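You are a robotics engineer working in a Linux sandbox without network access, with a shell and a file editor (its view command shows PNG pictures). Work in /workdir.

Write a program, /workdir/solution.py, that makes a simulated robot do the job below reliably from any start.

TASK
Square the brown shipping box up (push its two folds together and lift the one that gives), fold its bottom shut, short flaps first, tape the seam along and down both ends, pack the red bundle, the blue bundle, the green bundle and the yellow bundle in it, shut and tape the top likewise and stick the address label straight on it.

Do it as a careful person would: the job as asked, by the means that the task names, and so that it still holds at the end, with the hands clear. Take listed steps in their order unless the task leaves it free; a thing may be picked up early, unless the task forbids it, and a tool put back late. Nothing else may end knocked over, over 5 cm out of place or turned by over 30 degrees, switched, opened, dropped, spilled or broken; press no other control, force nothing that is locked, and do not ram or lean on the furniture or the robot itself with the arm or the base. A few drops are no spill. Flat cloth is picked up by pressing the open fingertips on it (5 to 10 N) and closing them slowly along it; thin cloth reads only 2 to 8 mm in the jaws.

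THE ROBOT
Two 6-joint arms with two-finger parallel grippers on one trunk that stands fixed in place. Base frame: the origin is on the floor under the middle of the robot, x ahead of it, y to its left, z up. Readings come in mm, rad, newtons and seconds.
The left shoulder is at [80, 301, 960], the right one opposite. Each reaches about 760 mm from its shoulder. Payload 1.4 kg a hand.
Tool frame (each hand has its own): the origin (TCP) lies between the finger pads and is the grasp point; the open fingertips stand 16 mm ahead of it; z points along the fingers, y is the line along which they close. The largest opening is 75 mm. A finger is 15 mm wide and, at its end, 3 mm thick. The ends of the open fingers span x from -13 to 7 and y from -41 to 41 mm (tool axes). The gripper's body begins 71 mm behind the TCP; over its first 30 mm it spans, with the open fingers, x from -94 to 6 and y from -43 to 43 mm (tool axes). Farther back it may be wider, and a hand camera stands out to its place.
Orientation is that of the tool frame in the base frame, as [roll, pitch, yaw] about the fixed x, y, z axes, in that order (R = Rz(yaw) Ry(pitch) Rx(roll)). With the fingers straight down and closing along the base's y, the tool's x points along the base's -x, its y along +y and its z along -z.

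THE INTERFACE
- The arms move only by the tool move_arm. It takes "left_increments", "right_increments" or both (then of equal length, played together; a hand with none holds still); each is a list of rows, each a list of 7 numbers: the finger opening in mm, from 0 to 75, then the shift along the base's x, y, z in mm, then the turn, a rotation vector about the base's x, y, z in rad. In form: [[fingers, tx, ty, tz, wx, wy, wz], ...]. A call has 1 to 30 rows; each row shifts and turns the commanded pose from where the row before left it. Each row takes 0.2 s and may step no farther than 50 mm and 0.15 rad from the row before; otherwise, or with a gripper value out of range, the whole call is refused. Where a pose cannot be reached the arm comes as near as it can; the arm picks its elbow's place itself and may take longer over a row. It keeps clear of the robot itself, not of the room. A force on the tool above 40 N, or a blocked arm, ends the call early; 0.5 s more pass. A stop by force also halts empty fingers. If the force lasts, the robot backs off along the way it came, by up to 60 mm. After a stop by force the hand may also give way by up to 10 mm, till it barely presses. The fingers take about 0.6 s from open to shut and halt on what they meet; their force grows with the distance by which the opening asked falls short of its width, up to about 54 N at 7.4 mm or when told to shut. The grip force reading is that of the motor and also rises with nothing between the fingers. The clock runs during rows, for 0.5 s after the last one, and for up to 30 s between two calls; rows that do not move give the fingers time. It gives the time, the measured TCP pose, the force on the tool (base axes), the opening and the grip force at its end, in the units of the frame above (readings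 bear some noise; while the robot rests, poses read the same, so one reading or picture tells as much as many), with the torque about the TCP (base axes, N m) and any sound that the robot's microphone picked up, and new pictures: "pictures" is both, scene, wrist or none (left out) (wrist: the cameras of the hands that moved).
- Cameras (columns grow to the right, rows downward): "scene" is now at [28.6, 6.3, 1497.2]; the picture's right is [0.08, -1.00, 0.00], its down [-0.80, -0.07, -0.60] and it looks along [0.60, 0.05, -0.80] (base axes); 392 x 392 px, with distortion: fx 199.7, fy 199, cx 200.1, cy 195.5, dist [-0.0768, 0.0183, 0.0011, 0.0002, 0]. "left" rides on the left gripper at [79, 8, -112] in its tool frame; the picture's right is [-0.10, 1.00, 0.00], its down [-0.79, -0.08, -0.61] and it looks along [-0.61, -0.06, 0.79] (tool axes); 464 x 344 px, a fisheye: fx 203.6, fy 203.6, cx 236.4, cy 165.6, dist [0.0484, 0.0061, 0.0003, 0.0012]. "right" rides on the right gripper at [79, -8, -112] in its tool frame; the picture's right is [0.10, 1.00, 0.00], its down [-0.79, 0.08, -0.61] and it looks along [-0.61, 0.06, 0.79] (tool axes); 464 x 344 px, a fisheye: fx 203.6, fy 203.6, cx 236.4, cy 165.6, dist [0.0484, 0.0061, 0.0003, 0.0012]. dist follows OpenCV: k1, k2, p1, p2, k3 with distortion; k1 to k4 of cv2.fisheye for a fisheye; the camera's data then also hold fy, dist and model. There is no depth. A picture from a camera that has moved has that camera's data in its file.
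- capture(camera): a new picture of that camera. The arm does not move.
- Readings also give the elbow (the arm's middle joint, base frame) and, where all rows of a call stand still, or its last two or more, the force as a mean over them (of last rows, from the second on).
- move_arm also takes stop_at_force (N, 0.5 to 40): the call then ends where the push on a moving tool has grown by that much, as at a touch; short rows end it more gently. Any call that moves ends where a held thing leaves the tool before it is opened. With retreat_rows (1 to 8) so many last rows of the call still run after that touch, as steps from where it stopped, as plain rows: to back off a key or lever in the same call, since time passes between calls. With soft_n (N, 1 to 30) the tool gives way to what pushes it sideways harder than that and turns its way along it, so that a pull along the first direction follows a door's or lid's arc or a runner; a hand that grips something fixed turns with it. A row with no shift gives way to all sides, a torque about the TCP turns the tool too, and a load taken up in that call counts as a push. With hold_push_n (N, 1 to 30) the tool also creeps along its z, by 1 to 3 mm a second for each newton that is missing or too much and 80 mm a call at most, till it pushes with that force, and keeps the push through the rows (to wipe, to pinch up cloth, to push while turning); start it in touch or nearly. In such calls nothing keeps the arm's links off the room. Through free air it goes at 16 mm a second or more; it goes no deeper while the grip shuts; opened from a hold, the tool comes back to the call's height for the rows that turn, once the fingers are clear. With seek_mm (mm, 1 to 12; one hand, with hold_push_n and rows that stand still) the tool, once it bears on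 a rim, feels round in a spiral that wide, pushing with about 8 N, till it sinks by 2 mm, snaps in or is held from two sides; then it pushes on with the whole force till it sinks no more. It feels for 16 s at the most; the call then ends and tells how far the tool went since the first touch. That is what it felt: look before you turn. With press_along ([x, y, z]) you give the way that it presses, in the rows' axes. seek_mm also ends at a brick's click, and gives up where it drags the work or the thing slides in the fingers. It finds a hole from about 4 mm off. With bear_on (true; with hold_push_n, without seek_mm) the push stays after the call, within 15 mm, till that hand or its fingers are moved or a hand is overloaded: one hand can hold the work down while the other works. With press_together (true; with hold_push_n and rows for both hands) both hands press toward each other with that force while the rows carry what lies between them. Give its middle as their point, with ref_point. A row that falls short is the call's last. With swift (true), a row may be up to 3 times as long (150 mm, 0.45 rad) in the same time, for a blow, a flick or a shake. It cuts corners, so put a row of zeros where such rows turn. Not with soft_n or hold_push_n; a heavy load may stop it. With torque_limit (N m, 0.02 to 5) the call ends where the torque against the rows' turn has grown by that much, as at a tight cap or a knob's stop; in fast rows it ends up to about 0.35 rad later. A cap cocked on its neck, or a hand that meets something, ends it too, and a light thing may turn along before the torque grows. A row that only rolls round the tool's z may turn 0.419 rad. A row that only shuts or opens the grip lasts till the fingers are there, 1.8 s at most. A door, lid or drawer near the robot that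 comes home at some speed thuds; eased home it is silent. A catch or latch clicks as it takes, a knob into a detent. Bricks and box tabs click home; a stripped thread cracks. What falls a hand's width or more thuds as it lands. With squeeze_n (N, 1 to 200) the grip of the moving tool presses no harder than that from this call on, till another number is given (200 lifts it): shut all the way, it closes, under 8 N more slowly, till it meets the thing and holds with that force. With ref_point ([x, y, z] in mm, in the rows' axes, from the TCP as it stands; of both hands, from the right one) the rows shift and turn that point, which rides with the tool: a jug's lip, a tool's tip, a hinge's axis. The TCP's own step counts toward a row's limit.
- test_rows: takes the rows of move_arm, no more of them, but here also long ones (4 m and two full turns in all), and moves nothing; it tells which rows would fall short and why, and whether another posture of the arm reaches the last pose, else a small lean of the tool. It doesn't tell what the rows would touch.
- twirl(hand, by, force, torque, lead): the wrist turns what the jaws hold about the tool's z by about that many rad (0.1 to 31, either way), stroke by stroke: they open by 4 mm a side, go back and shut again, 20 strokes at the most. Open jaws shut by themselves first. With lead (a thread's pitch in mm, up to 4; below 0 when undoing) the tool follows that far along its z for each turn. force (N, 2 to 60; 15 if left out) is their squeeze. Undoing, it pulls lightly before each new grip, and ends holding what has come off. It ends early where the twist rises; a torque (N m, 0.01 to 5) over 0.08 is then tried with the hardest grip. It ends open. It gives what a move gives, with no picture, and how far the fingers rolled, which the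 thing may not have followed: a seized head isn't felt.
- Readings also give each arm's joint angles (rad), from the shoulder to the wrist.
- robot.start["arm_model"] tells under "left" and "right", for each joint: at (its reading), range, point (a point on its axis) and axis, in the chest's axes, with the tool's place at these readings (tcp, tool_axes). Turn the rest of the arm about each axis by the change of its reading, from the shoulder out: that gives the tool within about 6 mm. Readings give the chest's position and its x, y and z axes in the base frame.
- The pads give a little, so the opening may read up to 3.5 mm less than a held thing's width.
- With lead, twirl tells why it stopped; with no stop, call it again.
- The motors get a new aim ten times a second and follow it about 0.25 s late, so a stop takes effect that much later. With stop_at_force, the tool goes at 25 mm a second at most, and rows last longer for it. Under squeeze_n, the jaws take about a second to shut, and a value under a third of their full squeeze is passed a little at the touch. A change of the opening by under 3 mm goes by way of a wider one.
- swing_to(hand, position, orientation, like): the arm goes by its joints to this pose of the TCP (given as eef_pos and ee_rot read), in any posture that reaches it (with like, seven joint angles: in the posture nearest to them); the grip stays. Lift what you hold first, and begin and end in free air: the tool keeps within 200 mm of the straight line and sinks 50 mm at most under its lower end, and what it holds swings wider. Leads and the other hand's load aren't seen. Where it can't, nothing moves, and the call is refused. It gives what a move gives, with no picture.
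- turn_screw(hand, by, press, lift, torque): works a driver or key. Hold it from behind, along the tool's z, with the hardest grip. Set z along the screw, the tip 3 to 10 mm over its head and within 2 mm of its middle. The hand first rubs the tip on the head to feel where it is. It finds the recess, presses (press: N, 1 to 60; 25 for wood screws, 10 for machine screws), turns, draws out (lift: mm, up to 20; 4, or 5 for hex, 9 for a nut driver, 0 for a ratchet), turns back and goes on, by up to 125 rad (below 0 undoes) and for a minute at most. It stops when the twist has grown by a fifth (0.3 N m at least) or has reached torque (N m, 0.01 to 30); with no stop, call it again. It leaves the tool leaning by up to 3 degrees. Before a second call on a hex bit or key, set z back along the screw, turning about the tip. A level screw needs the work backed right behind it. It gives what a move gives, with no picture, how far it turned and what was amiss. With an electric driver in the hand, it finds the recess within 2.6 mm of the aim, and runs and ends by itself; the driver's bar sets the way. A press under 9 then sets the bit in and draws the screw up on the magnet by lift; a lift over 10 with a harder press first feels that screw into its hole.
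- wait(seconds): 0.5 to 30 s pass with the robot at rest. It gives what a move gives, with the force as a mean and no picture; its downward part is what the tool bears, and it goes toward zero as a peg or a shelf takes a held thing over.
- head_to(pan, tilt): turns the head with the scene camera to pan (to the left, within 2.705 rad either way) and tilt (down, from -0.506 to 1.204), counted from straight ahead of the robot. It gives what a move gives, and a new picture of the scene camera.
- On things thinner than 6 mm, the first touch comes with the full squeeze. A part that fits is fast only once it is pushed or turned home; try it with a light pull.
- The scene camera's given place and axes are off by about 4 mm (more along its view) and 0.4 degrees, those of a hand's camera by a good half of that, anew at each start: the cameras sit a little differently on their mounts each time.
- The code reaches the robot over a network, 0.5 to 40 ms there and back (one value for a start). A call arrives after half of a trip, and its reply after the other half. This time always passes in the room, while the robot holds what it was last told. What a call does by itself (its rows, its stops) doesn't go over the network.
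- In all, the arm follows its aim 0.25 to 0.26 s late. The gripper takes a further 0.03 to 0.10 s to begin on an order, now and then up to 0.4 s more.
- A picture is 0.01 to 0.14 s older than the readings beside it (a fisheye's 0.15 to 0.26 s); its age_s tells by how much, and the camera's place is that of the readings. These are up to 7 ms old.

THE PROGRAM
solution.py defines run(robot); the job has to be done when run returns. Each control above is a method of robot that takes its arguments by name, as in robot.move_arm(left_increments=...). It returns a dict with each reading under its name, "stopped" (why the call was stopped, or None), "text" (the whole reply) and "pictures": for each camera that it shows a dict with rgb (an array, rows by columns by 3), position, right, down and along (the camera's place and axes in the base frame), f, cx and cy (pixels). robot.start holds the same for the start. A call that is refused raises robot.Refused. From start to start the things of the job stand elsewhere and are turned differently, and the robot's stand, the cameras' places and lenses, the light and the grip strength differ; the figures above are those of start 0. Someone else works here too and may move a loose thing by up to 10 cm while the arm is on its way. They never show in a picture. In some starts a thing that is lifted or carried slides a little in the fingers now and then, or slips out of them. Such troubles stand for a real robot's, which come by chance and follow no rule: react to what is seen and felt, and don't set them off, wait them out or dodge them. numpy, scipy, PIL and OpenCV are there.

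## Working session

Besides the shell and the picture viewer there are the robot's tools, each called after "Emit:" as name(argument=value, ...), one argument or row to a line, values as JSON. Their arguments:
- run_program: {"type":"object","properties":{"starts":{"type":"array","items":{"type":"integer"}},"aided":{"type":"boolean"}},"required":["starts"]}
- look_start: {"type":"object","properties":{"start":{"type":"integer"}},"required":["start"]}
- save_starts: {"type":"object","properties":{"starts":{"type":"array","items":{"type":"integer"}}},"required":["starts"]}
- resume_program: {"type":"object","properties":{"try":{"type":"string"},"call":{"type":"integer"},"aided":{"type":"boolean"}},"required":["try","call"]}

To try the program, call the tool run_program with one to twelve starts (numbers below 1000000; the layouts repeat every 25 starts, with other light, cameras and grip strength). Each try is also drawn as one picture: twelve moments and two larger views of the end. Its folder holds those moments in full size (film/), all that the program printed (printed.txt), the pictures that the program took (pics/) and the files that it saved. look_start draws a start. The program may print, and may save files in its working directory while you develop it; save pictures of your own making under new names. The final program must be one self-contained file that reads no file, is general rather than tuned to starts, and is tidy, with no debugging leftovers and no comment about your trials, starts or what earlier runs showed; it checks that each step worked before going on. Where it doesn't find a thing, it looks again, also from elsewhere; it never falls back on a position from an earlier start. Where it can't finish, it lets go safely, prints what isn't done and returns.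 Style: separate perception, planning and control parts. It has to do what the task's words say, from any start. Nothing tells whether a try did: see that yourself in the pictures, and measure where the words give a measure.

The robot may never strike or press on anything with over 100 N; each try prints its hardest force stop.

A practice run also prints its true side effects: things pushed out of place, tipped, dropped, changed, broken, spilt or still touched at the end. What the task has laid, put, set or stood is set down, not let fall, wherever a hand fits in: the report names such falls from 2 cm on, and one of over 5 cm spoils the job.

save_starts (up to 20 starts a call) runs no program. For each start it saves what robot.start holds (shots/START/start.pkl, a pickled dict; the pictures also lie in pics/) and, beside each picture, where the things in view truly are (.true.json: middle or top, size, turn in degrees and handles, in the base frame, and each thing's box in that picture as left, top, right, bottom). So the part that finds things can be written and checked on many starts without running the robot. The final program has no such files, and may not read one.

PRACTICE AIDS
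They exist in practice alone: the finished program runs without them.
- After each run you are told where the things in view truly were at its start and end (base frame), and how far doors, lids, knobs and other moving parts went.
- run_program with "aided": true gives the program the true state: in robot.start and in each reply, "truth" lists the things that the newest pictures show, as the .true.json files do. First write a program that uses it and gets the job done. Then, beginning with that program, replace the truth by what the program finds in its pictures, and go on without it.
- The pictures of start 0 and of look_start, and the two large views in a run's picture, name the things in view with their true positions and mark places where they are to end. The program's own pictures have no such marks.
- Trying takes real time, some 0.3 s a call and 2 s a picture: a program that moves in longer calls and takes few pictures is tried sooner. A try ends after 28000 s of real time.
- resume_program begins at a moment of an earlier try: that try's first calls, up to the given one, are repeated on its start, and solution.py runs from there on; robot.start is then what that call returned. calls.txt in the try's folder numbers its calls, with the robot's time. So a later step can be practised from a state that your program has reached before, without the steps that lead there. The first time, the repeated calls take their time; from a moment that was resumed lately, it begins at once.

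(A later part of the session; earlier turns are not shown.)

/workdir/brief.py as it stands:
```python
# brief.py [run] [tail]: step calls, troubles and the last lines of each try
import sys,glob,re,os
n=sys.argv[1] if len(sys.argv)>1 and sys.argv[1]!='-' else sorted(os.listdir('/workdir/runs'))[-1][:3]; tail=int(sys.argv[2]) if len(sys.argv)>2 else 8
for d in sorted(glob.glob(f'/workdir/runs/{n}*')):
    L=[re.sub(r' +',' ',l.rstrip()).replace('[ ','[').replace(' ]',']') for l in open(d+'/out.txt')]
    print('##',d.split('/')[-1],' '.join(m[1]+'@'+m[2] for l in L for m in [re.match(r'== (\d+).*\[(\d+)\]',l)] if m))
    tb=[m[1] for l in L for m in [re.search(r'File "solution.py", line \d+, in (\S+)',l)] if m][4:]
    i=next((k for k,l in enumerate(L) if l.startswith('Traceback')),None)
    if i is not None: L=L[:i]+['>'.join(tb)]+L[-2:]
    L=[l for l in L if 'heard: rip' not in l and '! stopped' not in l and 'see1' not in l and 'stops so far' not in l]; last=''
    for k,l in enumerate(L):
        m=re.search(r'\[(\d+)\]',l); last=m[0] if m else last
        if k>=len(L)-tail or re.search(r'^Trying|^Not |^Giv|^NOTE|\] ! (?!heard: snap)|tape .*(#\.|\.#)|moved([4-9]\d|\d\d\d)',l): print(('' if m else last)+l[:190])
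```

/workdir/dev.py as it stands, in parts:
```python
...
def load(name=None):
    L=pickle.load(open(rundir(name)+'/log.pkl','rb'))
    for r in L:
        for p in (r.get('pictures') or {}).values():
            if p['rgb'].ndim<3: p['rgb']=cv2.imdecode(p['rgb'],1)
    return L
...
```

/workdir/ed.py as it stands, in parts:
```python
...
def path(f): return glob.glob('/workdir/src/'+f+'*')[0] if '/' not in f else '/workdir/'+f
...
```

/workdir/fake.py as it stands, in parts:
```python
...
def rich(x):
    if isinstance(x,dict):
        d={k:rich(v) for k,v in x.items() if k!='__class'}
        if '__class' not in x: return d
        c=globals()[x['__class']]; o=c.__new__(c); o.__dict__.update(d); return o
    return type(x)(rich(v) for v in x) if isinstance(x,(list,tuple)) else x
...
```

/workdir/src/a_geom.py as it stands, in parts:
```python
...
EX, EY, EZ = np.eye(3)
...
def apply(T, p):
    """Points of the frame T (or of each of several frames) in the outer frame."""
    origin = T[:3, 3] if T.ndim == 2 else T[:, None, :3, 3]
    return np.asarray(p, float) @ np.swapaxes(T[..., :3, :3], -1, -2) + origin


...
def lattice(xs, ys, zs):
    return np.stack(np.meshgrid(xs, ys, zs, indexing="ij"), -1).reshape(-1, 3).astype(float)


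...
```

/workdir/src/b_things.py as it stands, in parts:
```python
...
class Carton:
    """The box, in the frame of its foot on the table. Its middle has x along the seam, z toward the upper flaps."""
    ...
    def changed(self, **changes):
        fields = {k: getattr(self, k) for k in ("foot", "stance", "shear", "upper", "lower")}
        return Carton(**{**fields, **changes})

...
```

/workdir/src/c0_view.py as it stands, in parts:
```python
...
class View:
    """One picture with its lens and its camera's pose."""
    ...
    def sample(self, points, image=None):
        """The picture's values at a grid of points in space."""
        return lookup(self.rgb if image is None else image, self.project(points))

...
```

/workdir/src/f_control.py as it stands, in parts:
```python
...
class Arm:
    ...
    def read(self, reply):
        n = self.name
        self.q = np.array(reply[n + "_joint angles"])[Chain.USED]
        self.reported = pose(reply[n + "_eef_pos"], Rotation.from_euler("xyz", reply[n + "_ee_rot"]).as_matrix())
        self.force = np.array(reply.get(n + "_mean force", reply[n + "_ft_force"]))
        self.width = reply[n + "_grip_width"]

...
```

View /workdir/tmp/a.png

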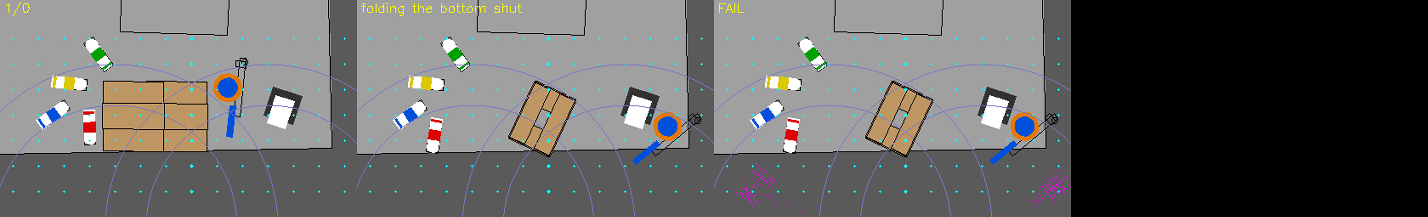

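Emit:
run_program(
  starts=[2,3,4,6,8,9],
  aided=true,
)

```text
start 2: the program ran to its end; ended at 263 s after 176 calls; force stops 0; side effects: none; picture: runs/057_start2/film.png
truly, at the start (base frame, mm): red bundle middle [523.0, 386.0, 757.0], turned -17.0 degrees; brown shipping box inside top [391.0, 93.0, 828.0], turned -97.0 degrees; blue bundle middle [322.0, 364.0, 757.0], turned 124.0 degrees; green bundle middle [534.0, 267.0, 757.0], turned 179.0 degrees; yellow bundle middle [424.0, 489.0, 757.0], turned 170.0 degrees; address label middle [500.0, -427.0, 815.0], turned -103.0 degrees; blue tape gun middle [436.0, -279.0, 769.0], turned -1.0 degrees; label feeder middle [525.0, -433.0, 777.0], turned -103.0 degrees; brown shipping box right bottom flap middle [322.0, -106.0, 745.0], turned to -0.0 degrees (shut 90.0, open 0.0); brown shipping box right wall middle [411.0, -116.0, 745.0], turned to 2.0 degrees (shut 90.0, open 0.0); brown shipping box back bottom flap middle [322.0, -70.0, 752.0], turned to 0.0 degrees (shut 90.0, open 0.0); brown shipping box back wall middle [416.0, -81.0, 752.0], turned to 178.0 degrees (shut 90.0, open 0.0); brown shipping box back top flap middle [509.0, -92.0, 752.0], turned to 0.0 degrees (shut 90.0, open 0.0)
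truly, at the end (base frame, mm): brown shipping box middle [384.0, 14.0, 876.0], turned -72.0 degrees; red bundle middle [559.0, 408.0, 757.0], turned 12.0 degrees; brown shipping box inside top [466.0, 41.0, 921.0], turned -72.0 degrees; blue bundle middle [475.0, 572.0, 757.0], turned -175.0 degrees; green bundle middle [336.0, 399.0, 757.0], turned -159.0 degrees; yellow bundle middle [424.0, 489.0, 757.0], turned 170.0 degrees; address label middle [500.0, -427.0, 815.0], turned -103.0 degrees; blue tape gun middle [352.0, -464.0, 769.0], turned -89.0 degrees; label feeder middle [525.0, -433.0, 777.0], turned -103.0 degrees
truly, parts that move: brown shipping box right bottom flap turns from 90 (shut) to 0 (open) degrees: -0 at the start, -0 to -0 on the way, -0 at the end; brown shipping box right wall turns from 90 (shut) to 0 (open) degrees: 2 at the start, 2 to 135 on the way, 83 at the end; brown shipping box back bottom flap turns from 90 (shut) to 0 (open) degrees: 0 at the start, 0 to 0 on the way, -0 at the end; brown shipping box back wall turns from 90 (shut) to 0 (open) degrees: 178 at the start, 45 to 178 on the way, 97 at the end; brown shipping box back top flap turns from 90 (shut) to 0 (open) degrees: 0 at the start, 0 to 0 on the way, 0 at the end; brown shipping box left bottom flap turns from 90 (shut) to 0 (open) degrees: 0 at the start, 0 to 0 on the way, 0 at the end; brown shipping box front bottom flap turns from 90 (shut) to 0 (open) degrees: 0 at the start, 0 to 0.5 on the way, 0.5 at the end; brown shipping box left wall turns from 90 (shut) to 0 (open) degrees: 2 at the start, 2 to 135 on the way, 83 at the end

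start 3: the program ran to its end; ended at 1159 s after 666 calls; force stops 0; side effects: none; picture: runs/057_start3/film.png
truly, at the start (base frame, mm): red bundle middle [430.0, 460.0, 757.0], turned -5.0 degrees; brown shipping box inside top [406.0, 252.0, 828.0], turned -81.0 degrees; blue bundle middle [467.0, 596.0, 757.0], turned -151.0 degrees; green bundle middle [678.0, 374.0, 757.0], turned -30.0 degrees; yellow bundle middle [655.0, 596.0, 757.0], turned 137.0 degrees; address label middle [406.0, -342.0, 815.0], turned -115.0 degrees; brown shipping box back bottom flap middle [384.0, 77.0, 752.0], turned to 0.0 degrees (shut 90.0, open 0.0); brown shipping box left bottom flap middle [355.0, 280.0, 749.0], turned to 0.0 degrees (shut 90.0, open 0.0); brown shipping box back wall middle [477.0, 92.0, 752.0], turned to 178.0 degrees (shut 90.0, open 0.0); brown shipping box front bottom flap middle [357.0, 244.0, 742.0], turned to 0.0 degrees (shut 90.0, open 0.0); brown shipping box left wall middle [444.0, 294.0, 749.0], turned to 2.0 degrees (shut 90.0, open 0.0); brown shipping box back top flap middle [569.0, 107.0, 752.0], turned to 0.0 degrees (shut 90.0, open 0.0); blue tape gun middle [524.0, -123.0, 769.0], turned 8.0 degrees; brown shipping box left top flap middle [533.0, 308.0, 749.0], turned to 0.0 degrees (shut 90.0, open 0.0)
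truly, at the end (base frame, mm): brown shipping box middle [407.0, -53.0, 792.0], turned 154.0 degrees; red bundle middle [497.0, 48.0, 764.0], turned -25.0 degrees; blue bundle middle [464.0, -18.0, 764.0], turned 153.0 degrees; green bundle middle [507.0, 46.0, 798.0], turned -25.0 degrees; yellow bundle middle [474.0, -24.0, 798.0], turned 153.0 degrees; address label middle [406.0, -342.0, 815.0], turned -115.0 degrees; label feeder middle [429.0, -353.0, 777.0], turned -115.0 degrees
truly, parts that move: brown shipping box back bottom flap turns from 90 (shut) to 0 (open) degrees: 0 at the start, -1.2 to 90.3 on the way, 90 at the end; brown shipping box left bottom flap turns from 90 (shut) to 0 (open) degrees: 0 at the start, 0 to 154.8 on the way, 89.7 at the end; brown shipping box back wall turns from 90 (shut) to 0 (open) degrees: 178 at the start, 45 to 178 on the way, 92.2 at the end; brown shipping box front bottom flap turns from 90 (shut) to 0 (open) degrees: 0 at the start, -2.9 to 90.3 on the way, 90 at the end; brown shipping box left wall turns from 90 (shut) to 0 (open) degrees: 2 at the start, 2 to 135 on the way, 87.8 at the end; brown shipping box back top flap turns from 90 (shut) to 0 (open) degrees: 0 at the start, -10.5 to 90.3 on the way, 90.3 at the end; brown shipping box left top flap turns from 90 (shut) to 0 (open) degrees: 0 at the start, 0 to 105.2 on the way, 90 at the end; brown shipping box front top flap turns from 90 (shut) to 0 (open) degrees: 0 at the start, -1.4 to 90.3 on the way, 89.9 at the end

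start 4: the program ran to its end; ended at 396 s after 258 calls; force stops 0; side effects: ct gun is still touched; picture: runs/057_start4/film.png
truly, at the start (base frame, mm): red bundle middle [454.0, 350.0, 757.0], turned 14.0 degrees; brown shipping box inside top [445.0, 159.0, 828.0], turned -88.0 degrees; blue bundle middle [510.0, 534.0, 757.0], turned 108.0 degrees; green bundle middle [744.0, 361.0, 757.0], turned 179.0 degrees; yellow bundle middle [689.0, 492.0, 757.0], turned -36.0 degrees; address label middle [548.0, -399.0, 815.0], turned -100.0 degrees; brown shipping box back bottom flap middle [403.0, -13.0, 752.0], turned to 0.0 degrees (shut 90.0, open 0.0); brown shipping box front bottom flap middle [396.0, 157.0, 742.0], turned to 0.0 degrees (shut 90.0, open 0.0); brown shipping box left bottom flap middle [398.0, 192.0, 749.0], turned to 0.0 degrees (shut 90.0, open 0.0); brown shipping box back wall middle [496.0, -9.0, 752.0], turned to 178.0 degrees (shut 90.0, open 0.0); brown shipping box left wall middle [488.0, 196.0, 749.0], turned to 2.0 degrees (shut 90.0, open 0.0); brown shipping box back top flap middle [590.0, -6.0, 752.0], turned to 0.0 degrees (shut 90.0, open 0.0); brown shipping box left top flap middle [578.0, 199.0, 749.0], turned to 0.0 degrees (shut 90.0, open 0.0); blue tape gun middle [571.0, -214.0, 769.0], turned -1.0 degrees
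truly, at the end (base frame, mm): brown shipping box middle [456.0, -64.0, 876.0], turned -26.0 degrees; red bundle middle [430.0, 630.0, 757.0], turned 41.0 degrees; blue bundle middle [510.0, 534.0, 757.0], turned 108.0 degrees; green bundle middle [744.0, 361.0, 757.0], turned 179.0 degrees; yellow bundle middle [689.0, 492.0, 757.0], turned -36.0 degrees; address label middle [548.0, -399.0, 815.0], turned -100.0 degrees; blue tape gun middle [428.0, -392.0, 824.0], turned 75.0 degrees; label feeder middle [574.0, -404.0, 777.0], turned -100.0 degrees; brown shipping box front top flap middle [457.0, -63.0, 783.0], turned to 0.5 degrees (shut 90.0, open 0.0); brown shipping box front bottom flap middle [472.0, -33.0, 953.0], turned to 52.9 degrees (shut 90.0, open 0.0); brown shipping box right top flap middle [607.0, -42.0, 787.0], turned to 0.0 degrees (shut 90.0, open 0.0)
truly, parts that move: brown shipping box back bottom flap turns from 90 (shut) to 0 (open) degrees: 0 at the start, -1.5 to 90.3 on the way, 53.3 at the end; brown shipping box front bottom flap turns from 90 (shut) to 0 (open) degrees: 0 at the start, -1.5 to 90.3 on the way, 52.9 at the end; brown shipping box left bottom flap turns from 90 (shut) to 0 (open) degrees: 0 at the start, -0.1 to 150.9 on the way, 89.1 at the end; brown shipping box back wall turns from 90 (shut) to 0 (open) degrees: 178 at the start, 45 to 178 on the way, 92.2 at the end; brown shipping box left wall turns from 90 (shut) to 0 (open) degrees: 2 at the start, 2 to 135 on the way, 87.8 at the end; brown shipping box back top flap turns from 90 (shut) to 0 (open) degrees: 0 at the start, -0.2 to 1.8 on the way, 1.8 at the end; brown shipping box left top flap turns from 90 (shut) to 0 (open) degrees: 0 at the start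, 0 to 0.5 on the way, 0.5 at the end; brown shipping box front top flap turns from 90 (shut) to 0 (open) degrees: 0 at the start, -0.2 to 1.4 on the way, 0.5 at the end

start 6: the program ran to its end; ended at 1163 s after 656 calls; force stops 0; side effects: none; picture: runs/057_start6/film.png
truly, at the start (base frame, mm): red bundle middle [571.0, 227.0, 757.0], turned -179.0 degrees; brown shipping box inside top [415.0, 60.0, 828.0], turned -90.0 degrees; blue bundle middle [379.0, 372.0, 757.0], turned 169.0 degrees; green bundle middle [566.0, 431.0, 757.0], turned 16.0 degrees; yellow bundle middle [589.0, 305.0, 757.0], turned 177.0 degrees; address label middle [435.0, -470.0, 815.0], turned -90.0 degrees; brown shipping box back bottom flap middle [366.0, -110.0, 752.0], turned to 0.0 degrees (shut 90.0, open 0.0); brown shipping box front bottom flap middle [366.0, 60.0, 742.0], turned to 0.0 degrees (shut 90.0, open 0.0); brown shipping box left bottom flap middle [370.0, 95.0, 749.0], turned to 0.0 degrees (shut 90.0, open 0.0); brown shipping box back wall middle [460.0, -110.0, 752.0], turned to 178.0 degrees (shut 90.0, open 0.0); brown shipping box left wall middle [460.0, 95.0, 749.0], turned to 2.0 degrees (shut 90.0, open 0.0); brown shipping box back top flap middle [554.0, -110.0, 752.0], turned to 0.0 degrees (shut 90.0, open 0.0); brown shipping box front top flap middle [554.0, 60.0, 742.0], turned to 0.0 degrees (shut 90.0, open 0.0); brown shipping box left top flap middle [550.0, 95.0, 749.0], turned to 0.0 degrees (shut 90.0, open 0.0); blue tape gun middle [473.0, -326.0, 769.0], turned 2.0 degrees
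truly, at the end (base frame, mm): brown shipping box middle [406.0, -65.0, 792.0], turned 156.0 degrees; red bundle middle [490.0, 37.0, 764.0], turned 158.0 degrees; blue bundle middle [463.0, -27.0, 764.0], turned 158.0 degrees; green bundle middle [502.0, 32.0, 798.0], turned -23.0 degrees; yellow bundle middle [476.0, -32.0, 798.0], turned 160.0 degrees; address label middle [435.0, -470.0, 815.0], turned -90.0 degrees; label feeder middle [461.0, -470.0, 777.0], turned -90.0 degrees; blue tape gun middle [344.0, -306.0, 769.0], turned -81.0 degrees
truly, parts that move: brown shipping box back bottom flap turns from 90 (shut) to 0 (open) degrees: 0 at the start, -1.4 to 90.3 on the way, 90 at the end; brown shipping box front bottom flap turns from 90 (shut) to 0 (open) degrees: 0 at the start, -1.5 to 90.3 on the way, 90 at the end; brown shipping box left bottom flap turns from 90 (shut) to 0 (open) degrees: 0 at the start, 0 to 152 on the way, 89.7 at the end; brown shipping box back wall turns from 90 (shut) to 0 (open) degrees: 178 at the start, 45 to 178 on the way, 92.2 at the end; brown shipping box left wall turns from 90 (shut) to 0 (open) degrees: 2 at the start, 2 to 135 on the way, 87.8 at the end; brown shipping box back top flap turns from 90 (shut) to 0 (open) degrees: 0 at the start, -10.7 to 90.3 on the way, 90.2 at the end; brown shipping box front top flap turns from 90 (shut) to 0 (open) degrees: 0 at the start, -0.2 to 90.3 on the way, 90 at the end; brown shipping box left top flap turns from 90 (shut) to 0 (open) degrees: 0 at the start, -2.2 to 105.2 on the way, 90 at the end

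start 8: the program ran to its end; ended at 1043 s after 657 calls; force stops 0; side effects: ct gun is still touched; picture: runs/057_start8/film.png
truly, at the start (base frame, mm): brown shipping box middle [441.0, 46.0, 742.0], turned -63.0 degrees; red bundle middle [370.0, 320.0, 757.0], turned 34.0 degrees; brown shipping box inside top [402.0, 25.0, 828.0], turned -63.0 degrees; blue bundle middle [444.0, 486.0, 757.0], turned -174.0 degrees; green bundle middle [591.0, 252.0, 757.0], turned 143.0 degrees; yellow bundle middle [657.0, 386.0, 757.0], turned 25.0 degrees; address label middle [402.0, -512.0, 815.0], turned -74.0 degrees; label feeder middle [427.0, -505.0, 777.0], turned -74.0 degrees; blue tape gun middle [500.0, -320.0, 769.0], turned 4.0 degrees; brown shipping box left wall middle [425.0, 77.0, 749.0], turned to 2.0 degrees (shut 90.0, open 0.0); brown shipping box left top flap middle [505.0, 118.0, 749.0], turned to 0.0 degrees (shut 90.0, open 0.0); brown shipping box left bottom flap middle [345.0, 36.0, 749.0], turned to 0.0 degrees (shut 90.0, open 0.0); brown shipping box front top flap middle [525.0, 89.0, 742.0], turned to 0.0 degrees (shut 90.0, open 0.0); brown shipping box right bottom flap middle [455.0, -178.0, 745.0], turned to -0.0 degrees (shut 90.0, open 0.0); brown shipping box back bottom flap middle [436.0, -148.0, 752.0], turned to 0.0 degrees (shut 90.0, open 0.0); brown shipping box front bottom flap middle [358.0, 3.0, 742.0], turned to 0.0 degrees (shut 90.0, open 0.0)
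truly, at the end (base frame, mm): brown shipping box middle [432.0, 11.0, 792.0], turned 180.0 degrees; red bundle middle [469.0, 141.0, 764.0], turned -1.0 degrees; brown shipping box inside top [433.0, 98.0, 748.0], turned 180.0 degrees; blue bundle middle [470.0, 68.0, 764.0], turned -179.0 degrees; green bundle middle [470.0, 142.0, 798.0], turned -179.0 degrees; yellow bundle middle [482.0, 68.0, 798.0], turned 1.0 degrees; address label middle [403.0, -512.0, 815.0], turned -74.0 degrees; blue tape gun middle [238.0, -582.0, 958.0], turned -50.0 degrees; label feeder middle [428.0, -505.0, 777.0], turned -74.0 degrees
truly, parts that move: brown shipping box left wall turns from 90 (shut) to 0 (open) degrees: 2 at the start, 2 to 135 on the way, 87.8 at the end; brown shipping box left top flap turns from 90 (shut) to 0 (open) degrees: 0 at the start, -2.5 to 105.2 on the way, 89.9 at the end; brown shipping box left bottom flap turns from 90 (shut) to 0 (open) degrees: 0 at the start, -0.5 to 156.9 on the way, 89.7 at the end; brown shipping box front top flap turns from 90 (shut) to 0 (open) degrees: 0 at the start, -0.1 to 90.3 on the way, 89.8 at the end; brown shipping box right bottom flap turns from 90 (shut) to 0 (open) degrees: -0 at the start, -0 to 147.8 on the way, 89.7 at the end; brown shipping box back bottom flap turns from 90 (shut) to 0 (open) degrees: 0 at the start, -1.4 to 90.3 on the way, 90 at the end; brown shipping box front bottom flap turns from 90 (shut) to 0 (open) degrees: 0 at the start, -1.4 to 90.3 on the way, 90 at the end; brown shipping box back wall turns from 90 (shut) to 0 (open) degrees: 178 at the start, 45 to 178 on the way, 92.2 at the end

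start 9: the program ran to its end; ended at 624 s after 388 calls; force stops 0; side effects: none; picture: runs/057_start9/film.png
truly, at the start (base frame, mm): brown shipping box middle [472.0, 145.0, 742.0], turned -74.0 degrees; red bundle middle [683.0, 198.0, 757.0], turned 96.0 degrees; brown shipping box inside top [429.0, 133.0, 828.0], turned -74.0 degrees; blue bundle middle [477.0, 403.0, 757.0], turned 95.0 degrees; green bundle middle [574.0, 369.0, 757.0], turned 115.0 degrees; yellow bundle middle [718.0, 472.0, 757.0], turned 119.0 degrees; address label middle [557.0, -465.0, 815.0], turned -98.0 degrees; brown shipping box back bottom flap middle [427.0, -44.0, 752.0], turned to 0.0 degrees (shut 90.0, open 0.0); brown shipping box front bottom flap middle [381.0, 119.0, 742.0], turned to 0.0 degrees (shut 90.0, open 0.0); brown shipping box left bottom flap middle [376.0, 154.0, 749.0], turned to 0.0 degrees (shut 90.0, open 0.0); brown shipping box back wall middle [517.0, -19.0, 752.0], turned to 178.0 degrees (shut 90.0, open 0.0); brown shipping box left wall middle [462.0, 178.0, 749.0], turned to 2.0 degrees (shut 90.0, open 0.0); brown shipping box back top flap middle [608.0, 6.0, 752.0], turned to 0.0 degrees (shut 90.0, open 0.0); brown shipping box left top flap middle [549.0, 203.0, 749.0], turned to 0.0 degrees (shut 90.0, open 0.0); blue tape gun middle [578.0, -251.0, 769.0], turned 12.0 degrees
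truly, at the end (base frame, mm): brown shipping box middle [392.0, 11.0, 792.0], turned 153.0 degrees; red bundle middle [518.0, 226.0, 757.0], turned 31.0 degrees; brown shipping box inside top [431.0, 88.0, 748.0], turned 153.0 degrees; blue bundle middle [458.0, 469.0, 757.0], turned 26.0 degrees; green bundle middle [574.0, 369.0, 757.0], turned 115.0 degrees; yellow bundle middle [718.0, 472.0, 757.0], turned 119.0 degrees; address label middle [557.0, -465.0, 815.0], turned -98.0 degrees; blue tape gun middle [341.0, -561.0, 769.0], turned 14.0 degrees; brown shipping box right top flap middle [319.0, 145.0, 882.0], turned to -0.8 degrees (shut 90.0, open 0.0)
truly, parts that move: brown shipping box back bottom flap turns from 90 (shut) to 0 (open) degrees: 0 at the start, -1.4 to 90.3 on the way, 90 at the end; brown shipping box front bottom flap turns from 90 (shut) to 0 (open) degrees: 0 at the start, -1.5 to 90.3 on the way, 90 at the end; brown shipping box left bottom flap turns from 90 (shut) to 0 (open) degrees: 0 at the start, 0 to 152.3 on the way, 89.8 at the end; brown shipping box back wall turns from 90 (shut) to 0 (open) degrees: 178 at the start, 45 to 178 on the way, 92.3 at the end; brown shipping box left wall turns from 90 (shut) to 0 (open) degrees: 2 at the start, 2 to 135 on the way, 87.7 at the end; brown shipping box back top flap turns from 90 (shut) to 0 (open) degrees: 0 at the start, 0 to 1.4 on the way, 1.1 at the end; brown shipping box left top flap turns from 90 (shut) to 0 (open) degrees: 0 at the start, 0 to 1.6 on the way, 1 at the end; brown shipping box front top flap turns from 90 (shut) to 0 (open) degrees: 0 at the start, -0.5 to 1.2 on the way, -0.2 at the end
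```

```bash
cd /workdir && python3 brief.py 057 9
```

```text
## 057_start2 0@0 1@30 2@130 3@151
[99] see2 green [539 326] -14 moved58 err[7 3 2]
[143] shear 43 lw42 tilt0
[150] shear 88 lw89 tilt0
[151] t=215.9 2: kbf=0 ktf=0 kw=91 box[451.0, 83.0, 742.0] yaw-88.0 tilt0 fbf=0 lbf=0 ltf=1 lw=89 rbf=-0 rw=89
== 3 standing the box bottom up [151] t=216
[151]Trying again: the box didn't turn with the hands.
[151]Trying again: there is no room or reach to turn the box.
[151]stand_up>quarter_turn>tip>approach>turn
[151]<run_path>.NoRoom: there is no room or reach to turn the box
[151]END call 176 real 221 cpu 37
## 057_start3 0@0 1@31 2@67 3@87 4@101 5@153 6@216 7@255 8@301 9@329 10@380 11@422 12@482
[544] tape ########################..
[544]Trying again: the tape doesn't cover the whole seam.
[547] tape ########################..
[605] tape #######################...
[605]Trying again: the tape doesn't cover the whole seam.
[608] tape ########################..
[614] see2 gun [551 -444] 55 moved2 err[-7 -9 -1]
 [652] ! heard: snap, rip
 [653] ! heard: snap
[666] tape ########################..
[666]tape
[666]<run_path>.Trouble: the tape doesn't cover the whole seam
[666]END call 666 real 1054 cpu 84
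## 057_start4 0@0 1@30 2@87 3@109 4@141 5@191
[200]Trying again: the right arm can't reach [660. -56. 1136.].
[230] tape ..........................
[236] see2 gun [403 -473] 72 moved0 err[-5 -4 1]
 [240] STOP stopped in row 7 (right hand): the held thing left the tool; the commanded pose is now the measured one
[240]Trying again: the robot stopped a move (stopped in row 7 (right hand): the held thing left the tool; the commanded pose is now the measured one).
[247] tape ..........................
[253] see2 gun [418 -478] 75 moved3 err[-6 -4 0]
[253]tape>start_strip>travel>routes
[253]<run_path>.NoRoom: there is no free way for the right arm
[253]END call 258 real 397 cpu 85
## 057_start6 0@0 1@30 2@112 3@134 4@149 5@188 6@249 7@288 8@332 9@356 10@383 11@411 12@473
[533] tape ########################..
[533]Trying again: the tape doesn't cover the whole seam.
[538] tape ########################..
[595] tape ########################..
[595]Trying again: the tape doesn't cover the whole seam.
[600] tape ########################..
[606] see2 gun [208 -628] 5 moved8 err[-9 -1 -1]
 [645] ! heard: snap
[656] tape ########################..
[656]tape
[656]<run_path>.Trouble: the tape doesn't cover the whole seam
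[656]END call 656 real 1092 cpu 81
## 057_start8 0@0 1@30 2@117 3@138 4@153 5@202 6@264 7@299 8@356 9@384 10@437 11@485 12@544 13@606
[606]Trying again: there is no room or reach to take the label and lay it on the box.
[628] see2 gun [204 -682] 14 moved5 err[0 -3 0]
 [634] STOP stopped in row 9 (right hand): the arm was blocked; the commanded pose is now the measured one
 [635] STOP stopped in row 7 (right hand): the arm was blocked; the commanded pose is now the measured one
[635]Trying again: the robot stopped a move (stopped in row 7 (right hand): the arm was blocked; the commanded pose is now the measured one).
 [639] STOP stopped in row 13 (right hand): the arm was blocked; the commanded pose is now the measured one
 [640] STOP stopped in row 8 (right hand): the arm was blocked; the commanded pose is now the measured one
[640]label>put_gun_back>gun_is_back>locate
[640]<run_path>.Trouble: the tape gun isn't to be seen
[640]END call 657 real 948 cpu 90
## 057_start9 0@0 1@30 2@89 3@111 4@126 5@165 6@222 7@257
[265] see2 box [444 23] -2 moved5 err[1 -4 0] kb90 fb90 rb90 tilt90
[285] see2 red [674 195] -83 moved4 err[-9 -3 1]
[308] see2 red [555 212] -129 moved4 err[-8 -2 0]
[308]Trying again: the red bundle isn't to be seen.
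[349] see2 red [535 217] -140 moved4 err[-8 -3 -2]
[349]Trying again: the red bundle isn't to be seen.
[349]pack>pick>approach>locate
[349]<run_path>.Trouble: the red bundle isn't to be seen
[349]END call 388 real 537 cpu 68
```

```bash
cd /workdir && cat show.py lid.py; python3 - <<'EOF'
from PIL import Image
ims=[Image.open(f'/workdir/runs/057_start{s}/film.png') for s in (3,6,8)]
print(ims[0].size)
import os; print(os.listdir('/workdir/runs/057_start3/film'))
EOF
```

```text
# usage: show.py [run] [cols] [scale] [call numbers...]  -> tmp/a.png, montage of tagged pictures
exec(open('/workdir/dev.py').read())
a=sys.argv[1:]+['']*3; L=load(a[0] if a[0] not in('','-') else None); sel=[int(x) for x in a[3:] if x]; ims=[]
for r in L:
    if (r['n'] in sel) if sel else 'tag' in r:
        for c,p in r['pictures'].items():
            if c=='scene':
                v=View(p); u=v.project(vec(450,0,850)); k=p['f']*.58
                im=cv2.warpAffine(p['rgb'],np.float32([[k/232,0,u[0]-k],[0,k/232,u[1]-k*172/232]]),(464,344),flags=cv2.INTER_CUBIC|cv2.WARP_INVERSE_MAP)
            else: im=p['rgb'][::-1,::-1].copy()
            cv2.putText(im,f"{r['n']} {r.get('tag','')}",(4,14),0,.5,(255,255,0)); ims.append(im)
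save('a',grid(ims,int(a[1] or 3)),float(a[2] or 1))
# lid.py RUN:CALL.. : rectified view of the lid and near wall (true box pose if known) -> tmp/a.png
exec(open('/workdir/dev.py').read())
from fake import rich
ims=[]
for a in sys.argv[1:]:
    run,n=a.split(':'); r=[r for r in load(run) if r['n']==int(n)][0]; st=rich(pickle.loads(r['state'])); box=st['scene']['box']
    v=View(r['pictures']['scene']); v.pose=v.nominal@st['head']
    s,y=np.meshgrid(np.arange(150,-235,-1.),np.arange(110,-110,-1.),indexing='ij')
    P=np.stack([np.maximum(s,-124),y,np.minimum(0,s+124)],-1); u=v.project(apply(box.foot@box.lid,P.reshape(-1,3))).reshape(*s.shape,2).astype('f')
    im=cv2.remap(r['pictures']['scene']['rgb'],u[...,0],u[...,1],cv2.INTER_CUBIC); cv2.putText(im,a,(2,12),0,.4,(255,255,0)); ims.append(im)
save('a',grid(ims,min(5,len(ims))),1)
(1280, 1000)
['01_432s.png', '02_624s.png', '09_1038s.png', '11_1159s.png', '04_776s.png', '10_1159s.png', '05_907s.png', '08_1034s.png', '00_0s.png', '07_942s.png', '03_713s.png', '06_908s.png']
```

View /workdir/runs/057_start8/film.png

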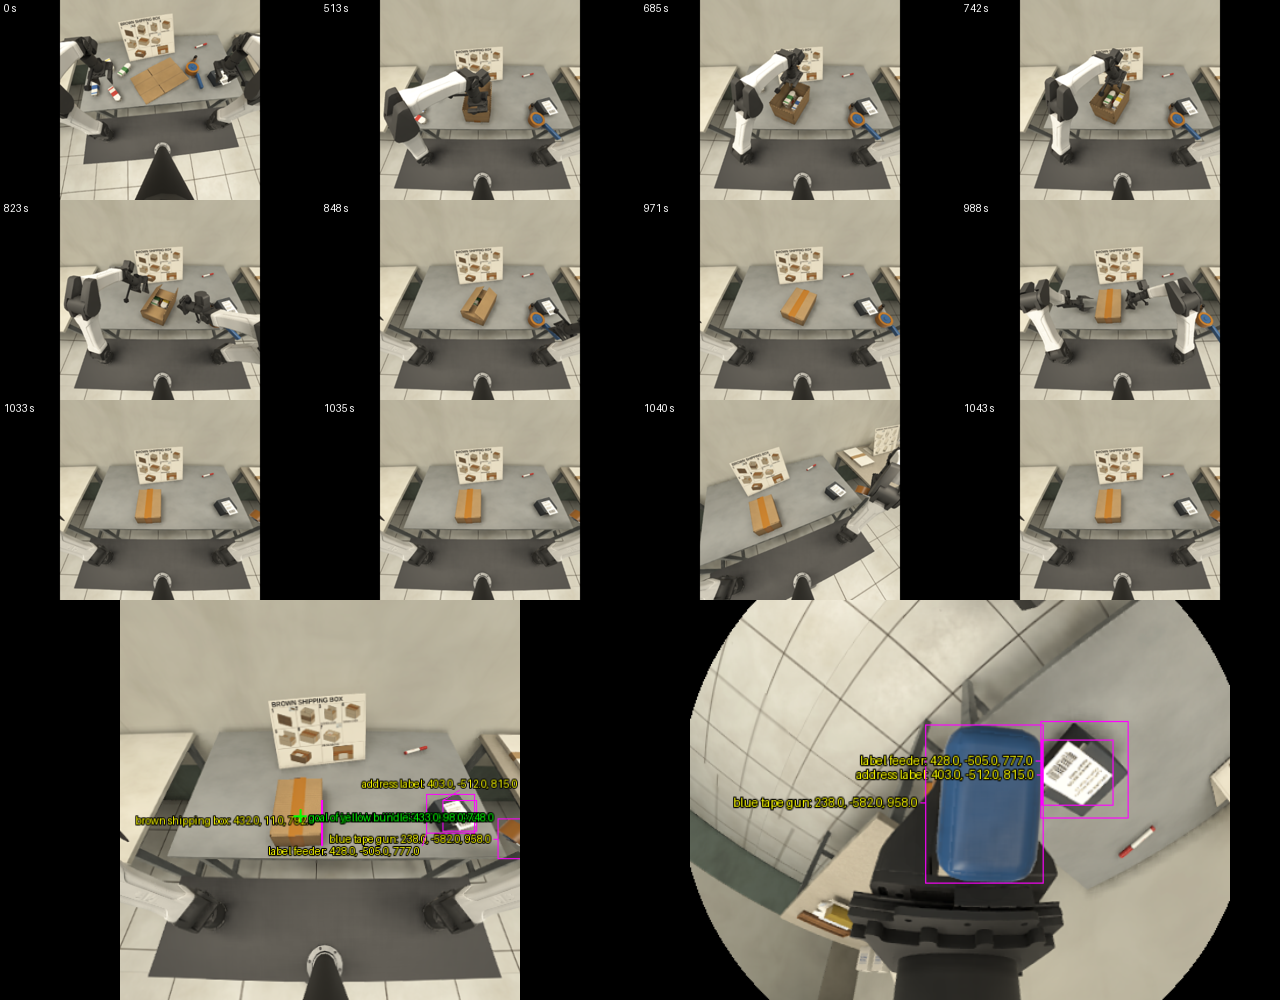

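```bash
cd /workdir && grep -n "tape [#.]" runs/057_start{3,6,8,9}/out.txt | cut -c1-90; python3 lid.py 057_start3:215 057_start3:544 057_start3:605 057_start6:248 057_start6:533 057_start8:605 057_start8:263 057_start9:221 057_start6:595 057_start3:666
```

```text
runs/057_start3/out.txt:35:[156] tape ..........................
runs/057_start3/out.txt:53:[215] tape ##########################
runs/057_start3/out.txt:110:[485] tape ..........................
runs/057_start3/out.txt:128:[544] tape ########################..
runs/057_start3/out.txt:131:[547] tape ########################..
runs/057_start3/out.txt:149:[605] tape #######################...
runs/057_start3/out.txt:152:[608] tape ########################..
runs/057_start3/out.txt:171:[666] tape ########################..
runs/057_start6/out.txt:34:[191] tape ..........................
runs/057_start6/out.txt:51:[248] tape ##########################
runs/057_start6/out.txt:104:[476] tape ..........................
runs/057_start6/out.txt:121:[533] tape ########################..
runs/057_start6/out.txt:124:[538] tape ########################..
runs/057_start6/out.txt:142:[595] tape ########################..
runs/057_start6/out.txt:145:[600] tape ########################..
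runs/057_start6/out.txt:163:[656] tape ########################..
runs/057_start8/out.txt:42:[205] tape ..........................
runs/057_start8/out.txt:60:[263] tape ##########################
runs/057_start8/out.txt:120:[547] tape ..........................
runs/057_start8/out.txt:137:[605] tape ##########################
runs/057_start9/out.txt:36:[168] tape ..........................
runs/057_start9/out.txt:54:[221] tape ##########################
```

View /workdir/tmp/a.png

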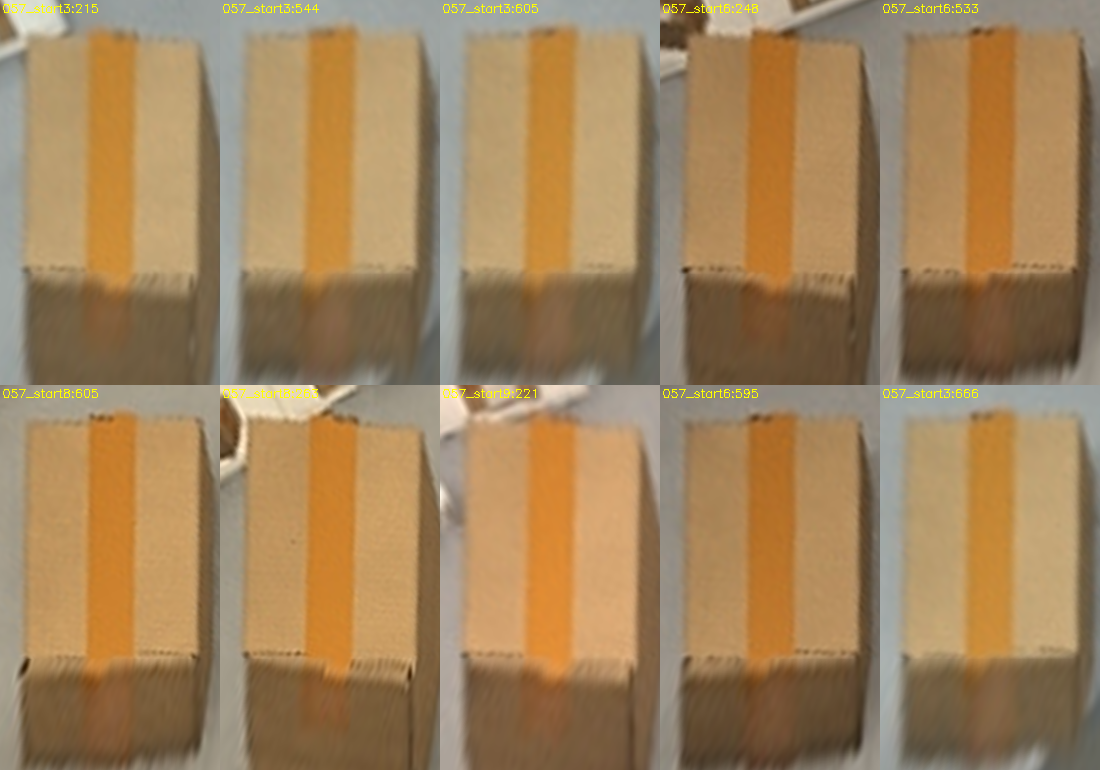

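```bash
cd /workdir && cat src/c0_view.py | sed -n 1,128p; cat > /tmp/t.py <<'EOF'
exec(open('/workdir/dev.py').read())
sys.path.insert(0,'/workdir')
from fake import rich
np.set_printoptions(precision=2,suppress=True,linewidth=200)
for a in '057_start3:156 057_start3:485 057_start6:191 057_start6:476 057_start8:547 057_start9:168 057_start3:215 057_start3:544 057_start3:605 057_start6:248 057_start6:533 057_start8:605 057_start8:263 057_start9:221 057_start6:595 057_start3:666'.split():
    run,n=a.split(':'); r=[r for r in load(run) if r['n']==int(n)][0]; st=rich(pickle.loads(r['state'])); box=st['scene']['box'].changed(upper=Carton.SHUT)
    v=View(r['pictures']['scene']); v.pose=v.nominal@st['head']
    seam = np.vstack([lattice(np.arange(110, -111, -10), [0], [0]), lattice([-box.LENGTH / 2], [0], (-14, -24, -34,-44))])
    points = apply(box.foot @ box.lid, seam[:, None] + np.outer((-6, 6, -65, -50, 50, 65), EY))
    c=v.sample(points, v.balanced); red=c[...,0]/c[...,1]
    k=red[:,:2].min(1)/np.median(red[:,2:],axis=1)
    print(a,k[:4],k[4:23].min().round(2),k[4:23].max().round(2),k[23:])
EOF
python3 /tmp/t.py
```

```text
# ============================================================================
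# Perception: pictures and colours
# ============================================================================
COLOURS = {"brown": (33, 0.03, 0.27), "orange": (30, 0.25, 0.5), "red": (3, 0.05, 0.55), "yellow": (53, 0.05, 0.45),
           "green": (122, 0.03, 0.3), "blue": (-143, 0.03, 0.4)}    # hue; saturation from none to all of it


def ramp(value, none, full):
    return np.clip((value - none) / (full - none), 0, 1)


def lookup(image, pixels):
    return cv2.remap(image, pixels.astype(np.float32), None, cv2.INTER_LINEAR)


def chroma(rgb):
    """Hue and saturation, as a complex number."""
    r, g, b = np.moveaxis(rgb, -1, 0)
    return (2 * r - g - b + 1.732j * (g - b)) / (r + g + b + 12)


def likeness(rgb, colour, level=1.0):
    """How much (0 to 1) each pixel shows of a colour. Level is the brightness of the surroundings."""
    tint = chroma(rgb)
    if colour in COLOURS:
        hue, none, full = COLOURS[colour]
        tint = tint * np.exp(-1j * rad(hue))
        share = ramp(tint.real, none, full) * ramp(np.abs(tint.imag) - 0.15 * tint.real, 0.08, 0.03)
    else:
        limits = (1.05, 1.4) if colour == "white" else (0.95, 0.65)
        share = ramp(rgb.mean(-1) / level, *limits) * ramp(np.abs(tint), 0.3, 0.15)
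    return share.astype(np.float32)


class View:
    """One picture with its lens and its camera's pose."""

    def __init__(self, picture, camera="scene"):
        self.camera, self.q = camera, None
        self.rgb = np.asarray(picture["rgb"], np.uint8)
        U, _, Vt = np.linalg.svd(np.column_stack([picture[k] for k in ("right", "down", "along")]))
        self.pose = self.nominal = pose(picture["position"], U @ Vt)
        self.focal = vec(picture["f"], picture.get("fy", picture["f"]))
        self.centre = vec(picture["cx"], picture["cy"])
        self.fisheye = picture.get("model") == "fisheye"
        self.dist = np.r_[picture.get("dist", []), np.zeros(5)][:5]
        self.clear = np.zeros(self.rgb.shape[:2], np.uint8)     # where the robot doesn't hide the room
        cv2.circle(self.clear, tuple(self.centre.astype(int)), 228 if self.fisheye else 1000, 1, -1)

    def _bend(self, xy):
        k1, k2, p1, p2, k3 = self.dist
        x, y = xy[..., 0], xy[..., 1]
        r2 = np.minimum(x * x + y * y, 4.0)
        g = 1 + r2 * (k1 + r2 * (k2 + r2 * k3))
        return np.stack([x * g + 2 * p1 * x * y + p2 * (r2 + 2 * x * x),
                         y * g + p1 * (r2 + 2 * y * y) + 2 * p2 * x * y], -1)

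    def _fish(self, a):
        k, a2 = self.dist, a * a
        return a * (1 + a2 * (k[0] + a2 * (k[1] + a2 * (k[2] + a2 * k[3]))))

    def project(self, points, camera=None):
        c = apply(inv(self.pose if camera is None else camera), points)
        if self.fisheye:
            r = np.maximum(np.hypot(c[..., 0], c[..., 1]), 1e-9)
            xy = c[..., :2] * (self._fish(np.arctan2(r, c[..., 2])) / r)[..., None]
        else:
            xy = self._bend(c[..., :2] / np.maximum(c[..., 2:], 1.0))
        return xy * self.focal + self.centre

    def sample(self, points, image=None):
        """The picture's values at a grid of points in space."""
        return lookup(self.rgb if image is None else image, self.project(points))

    def hide(self, middles, radii, margin=9.0):
        """Blank out what balls in space cover."""
        local = apply(inv(self.pose), middles)
        far = np.linalg.norm(local, axis=1)
        seen = (far > radii + 50) & (local[:, 2] > 0.3 * far)
        sizes = (radii + margin) * self.focal[0] / (far if self.fisheye else np.maximum(local[:, 2], 1) * 0.85)
        for pixel, size in zip(self.project(middles[seen]).round().astype(int), sizes[seen]):
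            cv2.circle(self.clear, tuple(pixel), int(size), 0, -1)
        self.clear = cv2.morphologyEx(self.clear, cv2.MORPH_OPEN, np.ones((7, 7)))

    @cached_property
    def balanced(self):
        """The picture without its colour cast."""
        rgb = self.rgb.astype(np.float32)
        pixels = rgb[(rgb.max(-1) < 245) & (rgb.min(-1) > 55)][::7]
        tint = chroma(pixels)
        grey = np.abs(tint) <= np.percentile(np.abs(tint), 30)
        for _ in range(4):
            grey = np.abs(tint - tint[grey].mean()) <= max(0.06, np.percentile(np.abs(tint - tint[grey].mean()), 10))
        cast = pixels[grey].mean(0) * np.float32([0.98, 1.0, 1.025])
        return rgb * (cast.mean() / cast)


class Patch:
    """A view redrawn on the x-y plane of a frame."""

    def __init__(self, view, frame, half_size, pitch, hidden_by=()):
        self.frame, self.pitch = frame, pitch
        self.corner, self.eye = -np.array(half_size, float), apply(inv(frame), view.pose[:3, 3])
        x, y = np.meshgrid(*(np.arange(-h, h, pitch) for h in half_size))
        pixels = view.project(apply(frame, np.dstack([x, y, 0 * x])))
        self.rgb, self.clear = lookup(view.balanced, pixels), lookup(view.clear, pixels)
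        for block in hidden_by:
            self.paint(self.clear, block.corners(), 0)
        self.level = np.median(self.rgb[self.clear > 0].mean(-1)) + 1 if self.clear.any() else 1.0

    def paint(self, canvas, corners, value):
        """Draw the outline of a convex body, as far as it lies ahead of the camera."""
        rays = apply(inv(self.frame), corners) - self.eye
        depth = -rays[:, 2:] - 25
        if depth.min() < 0:
            ahead = depth[:, 0] > 0
            a, b, da, db = rays[ahead, None], rays[~ahead], depth[ahead, None], depth[~ahead]
            rays = np.vstack([rays[ahead], *(a + (b - a) * da / (da - db))])
        if len(rays):
            pixels = (self.eye[:2] - rays[:, :2] * self.eye[2] / rays[:, 2:] - self.corner) / self.pitch
            cv2.fillConvexPoly(canvas, cv2.convexHull(np.round(pixels * 16).astype(np.int32)), value, shift=4)

    def evidence(self, colour):
        """For (over 0) or against this colour; 0 where the view is hidden. White in shadow looks like the table."""
        against, favour = (-0.15, 0.4) if colour == "white" else (-1, 1)
        return (against + (favour - against) * likeness(self.rgb, colour, self.level)) * self.clear


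057_start3:156 [0.93 0.99 1.01 1.  ] 0.97 1.0 [0.99 0.99 1.01 1.  ]
057_start3:485 [0.94 1.   1.   1.  ] 0.88 1.04 [0.98 0.98 0.99 1.  ]
057_start6:191 [0.93 0.99 1.01 1.  ] 0.94 1.01 [1.   1.02 0.99 1.  ]
057_start6:476 [0.94 1.01 1.02 1.01] 0.78 1.03 [1.01 1.01 1.01 1.04]
057_start8:547 [0.98 1.04 1.01 1.02] 0.75 1.04 [0.99 1.   1.   1.  ]
057_start9:168 [0.95 0.97 0.98 0.99] 0.96 1.0 [0.97 1.01 1.   1.01]
057_start3:215 [1.24 1.25 1.24 1.24] 1.21 1.25 [1.16 1.19 1.14 1.13]
057_start3:544 [1.25 1.25 1.21 1.22] 1.21 1.24 [1.07 1.06 1.08 1.09]
057_start3:605 [1.23 1.23 1.22 1.23] 1.21 1.25 [1.1  1.09 1.09 1.09]
057_start6:248 [1.28 1.28 1.26 1.28] 1.23 1.28 [1.18 1.17 1.13 1.12]
057_start6:533 [1.28 1.26 1.28 1.24] 1.22 1.27 [1.11 1.11 1.1  1.08]
057_start8:605 [1.26 1.23 1.23 1.24] 1.22 1.25 [1.09 1.11 1.13 1.12]
057_start8:263 [1.26 1.23 1.23 1.24] 1.2 1.23 [1.13 1.18 1.13 1.16]
057_start9:221 [1.27 1.27 1.24 1.24] 1.22 1.24 [1.14 1.19 1.17 1.14]
057_start6:595 [1.27 1.27 1.26 1.26] 1.23 1.27 [1.12 1.1  1.11 1.11]
057_start3:666 [1.25 1.25 1.24 1.24] 1.2 1.24 [1.1  1.09 1.09 1.1 ]
```

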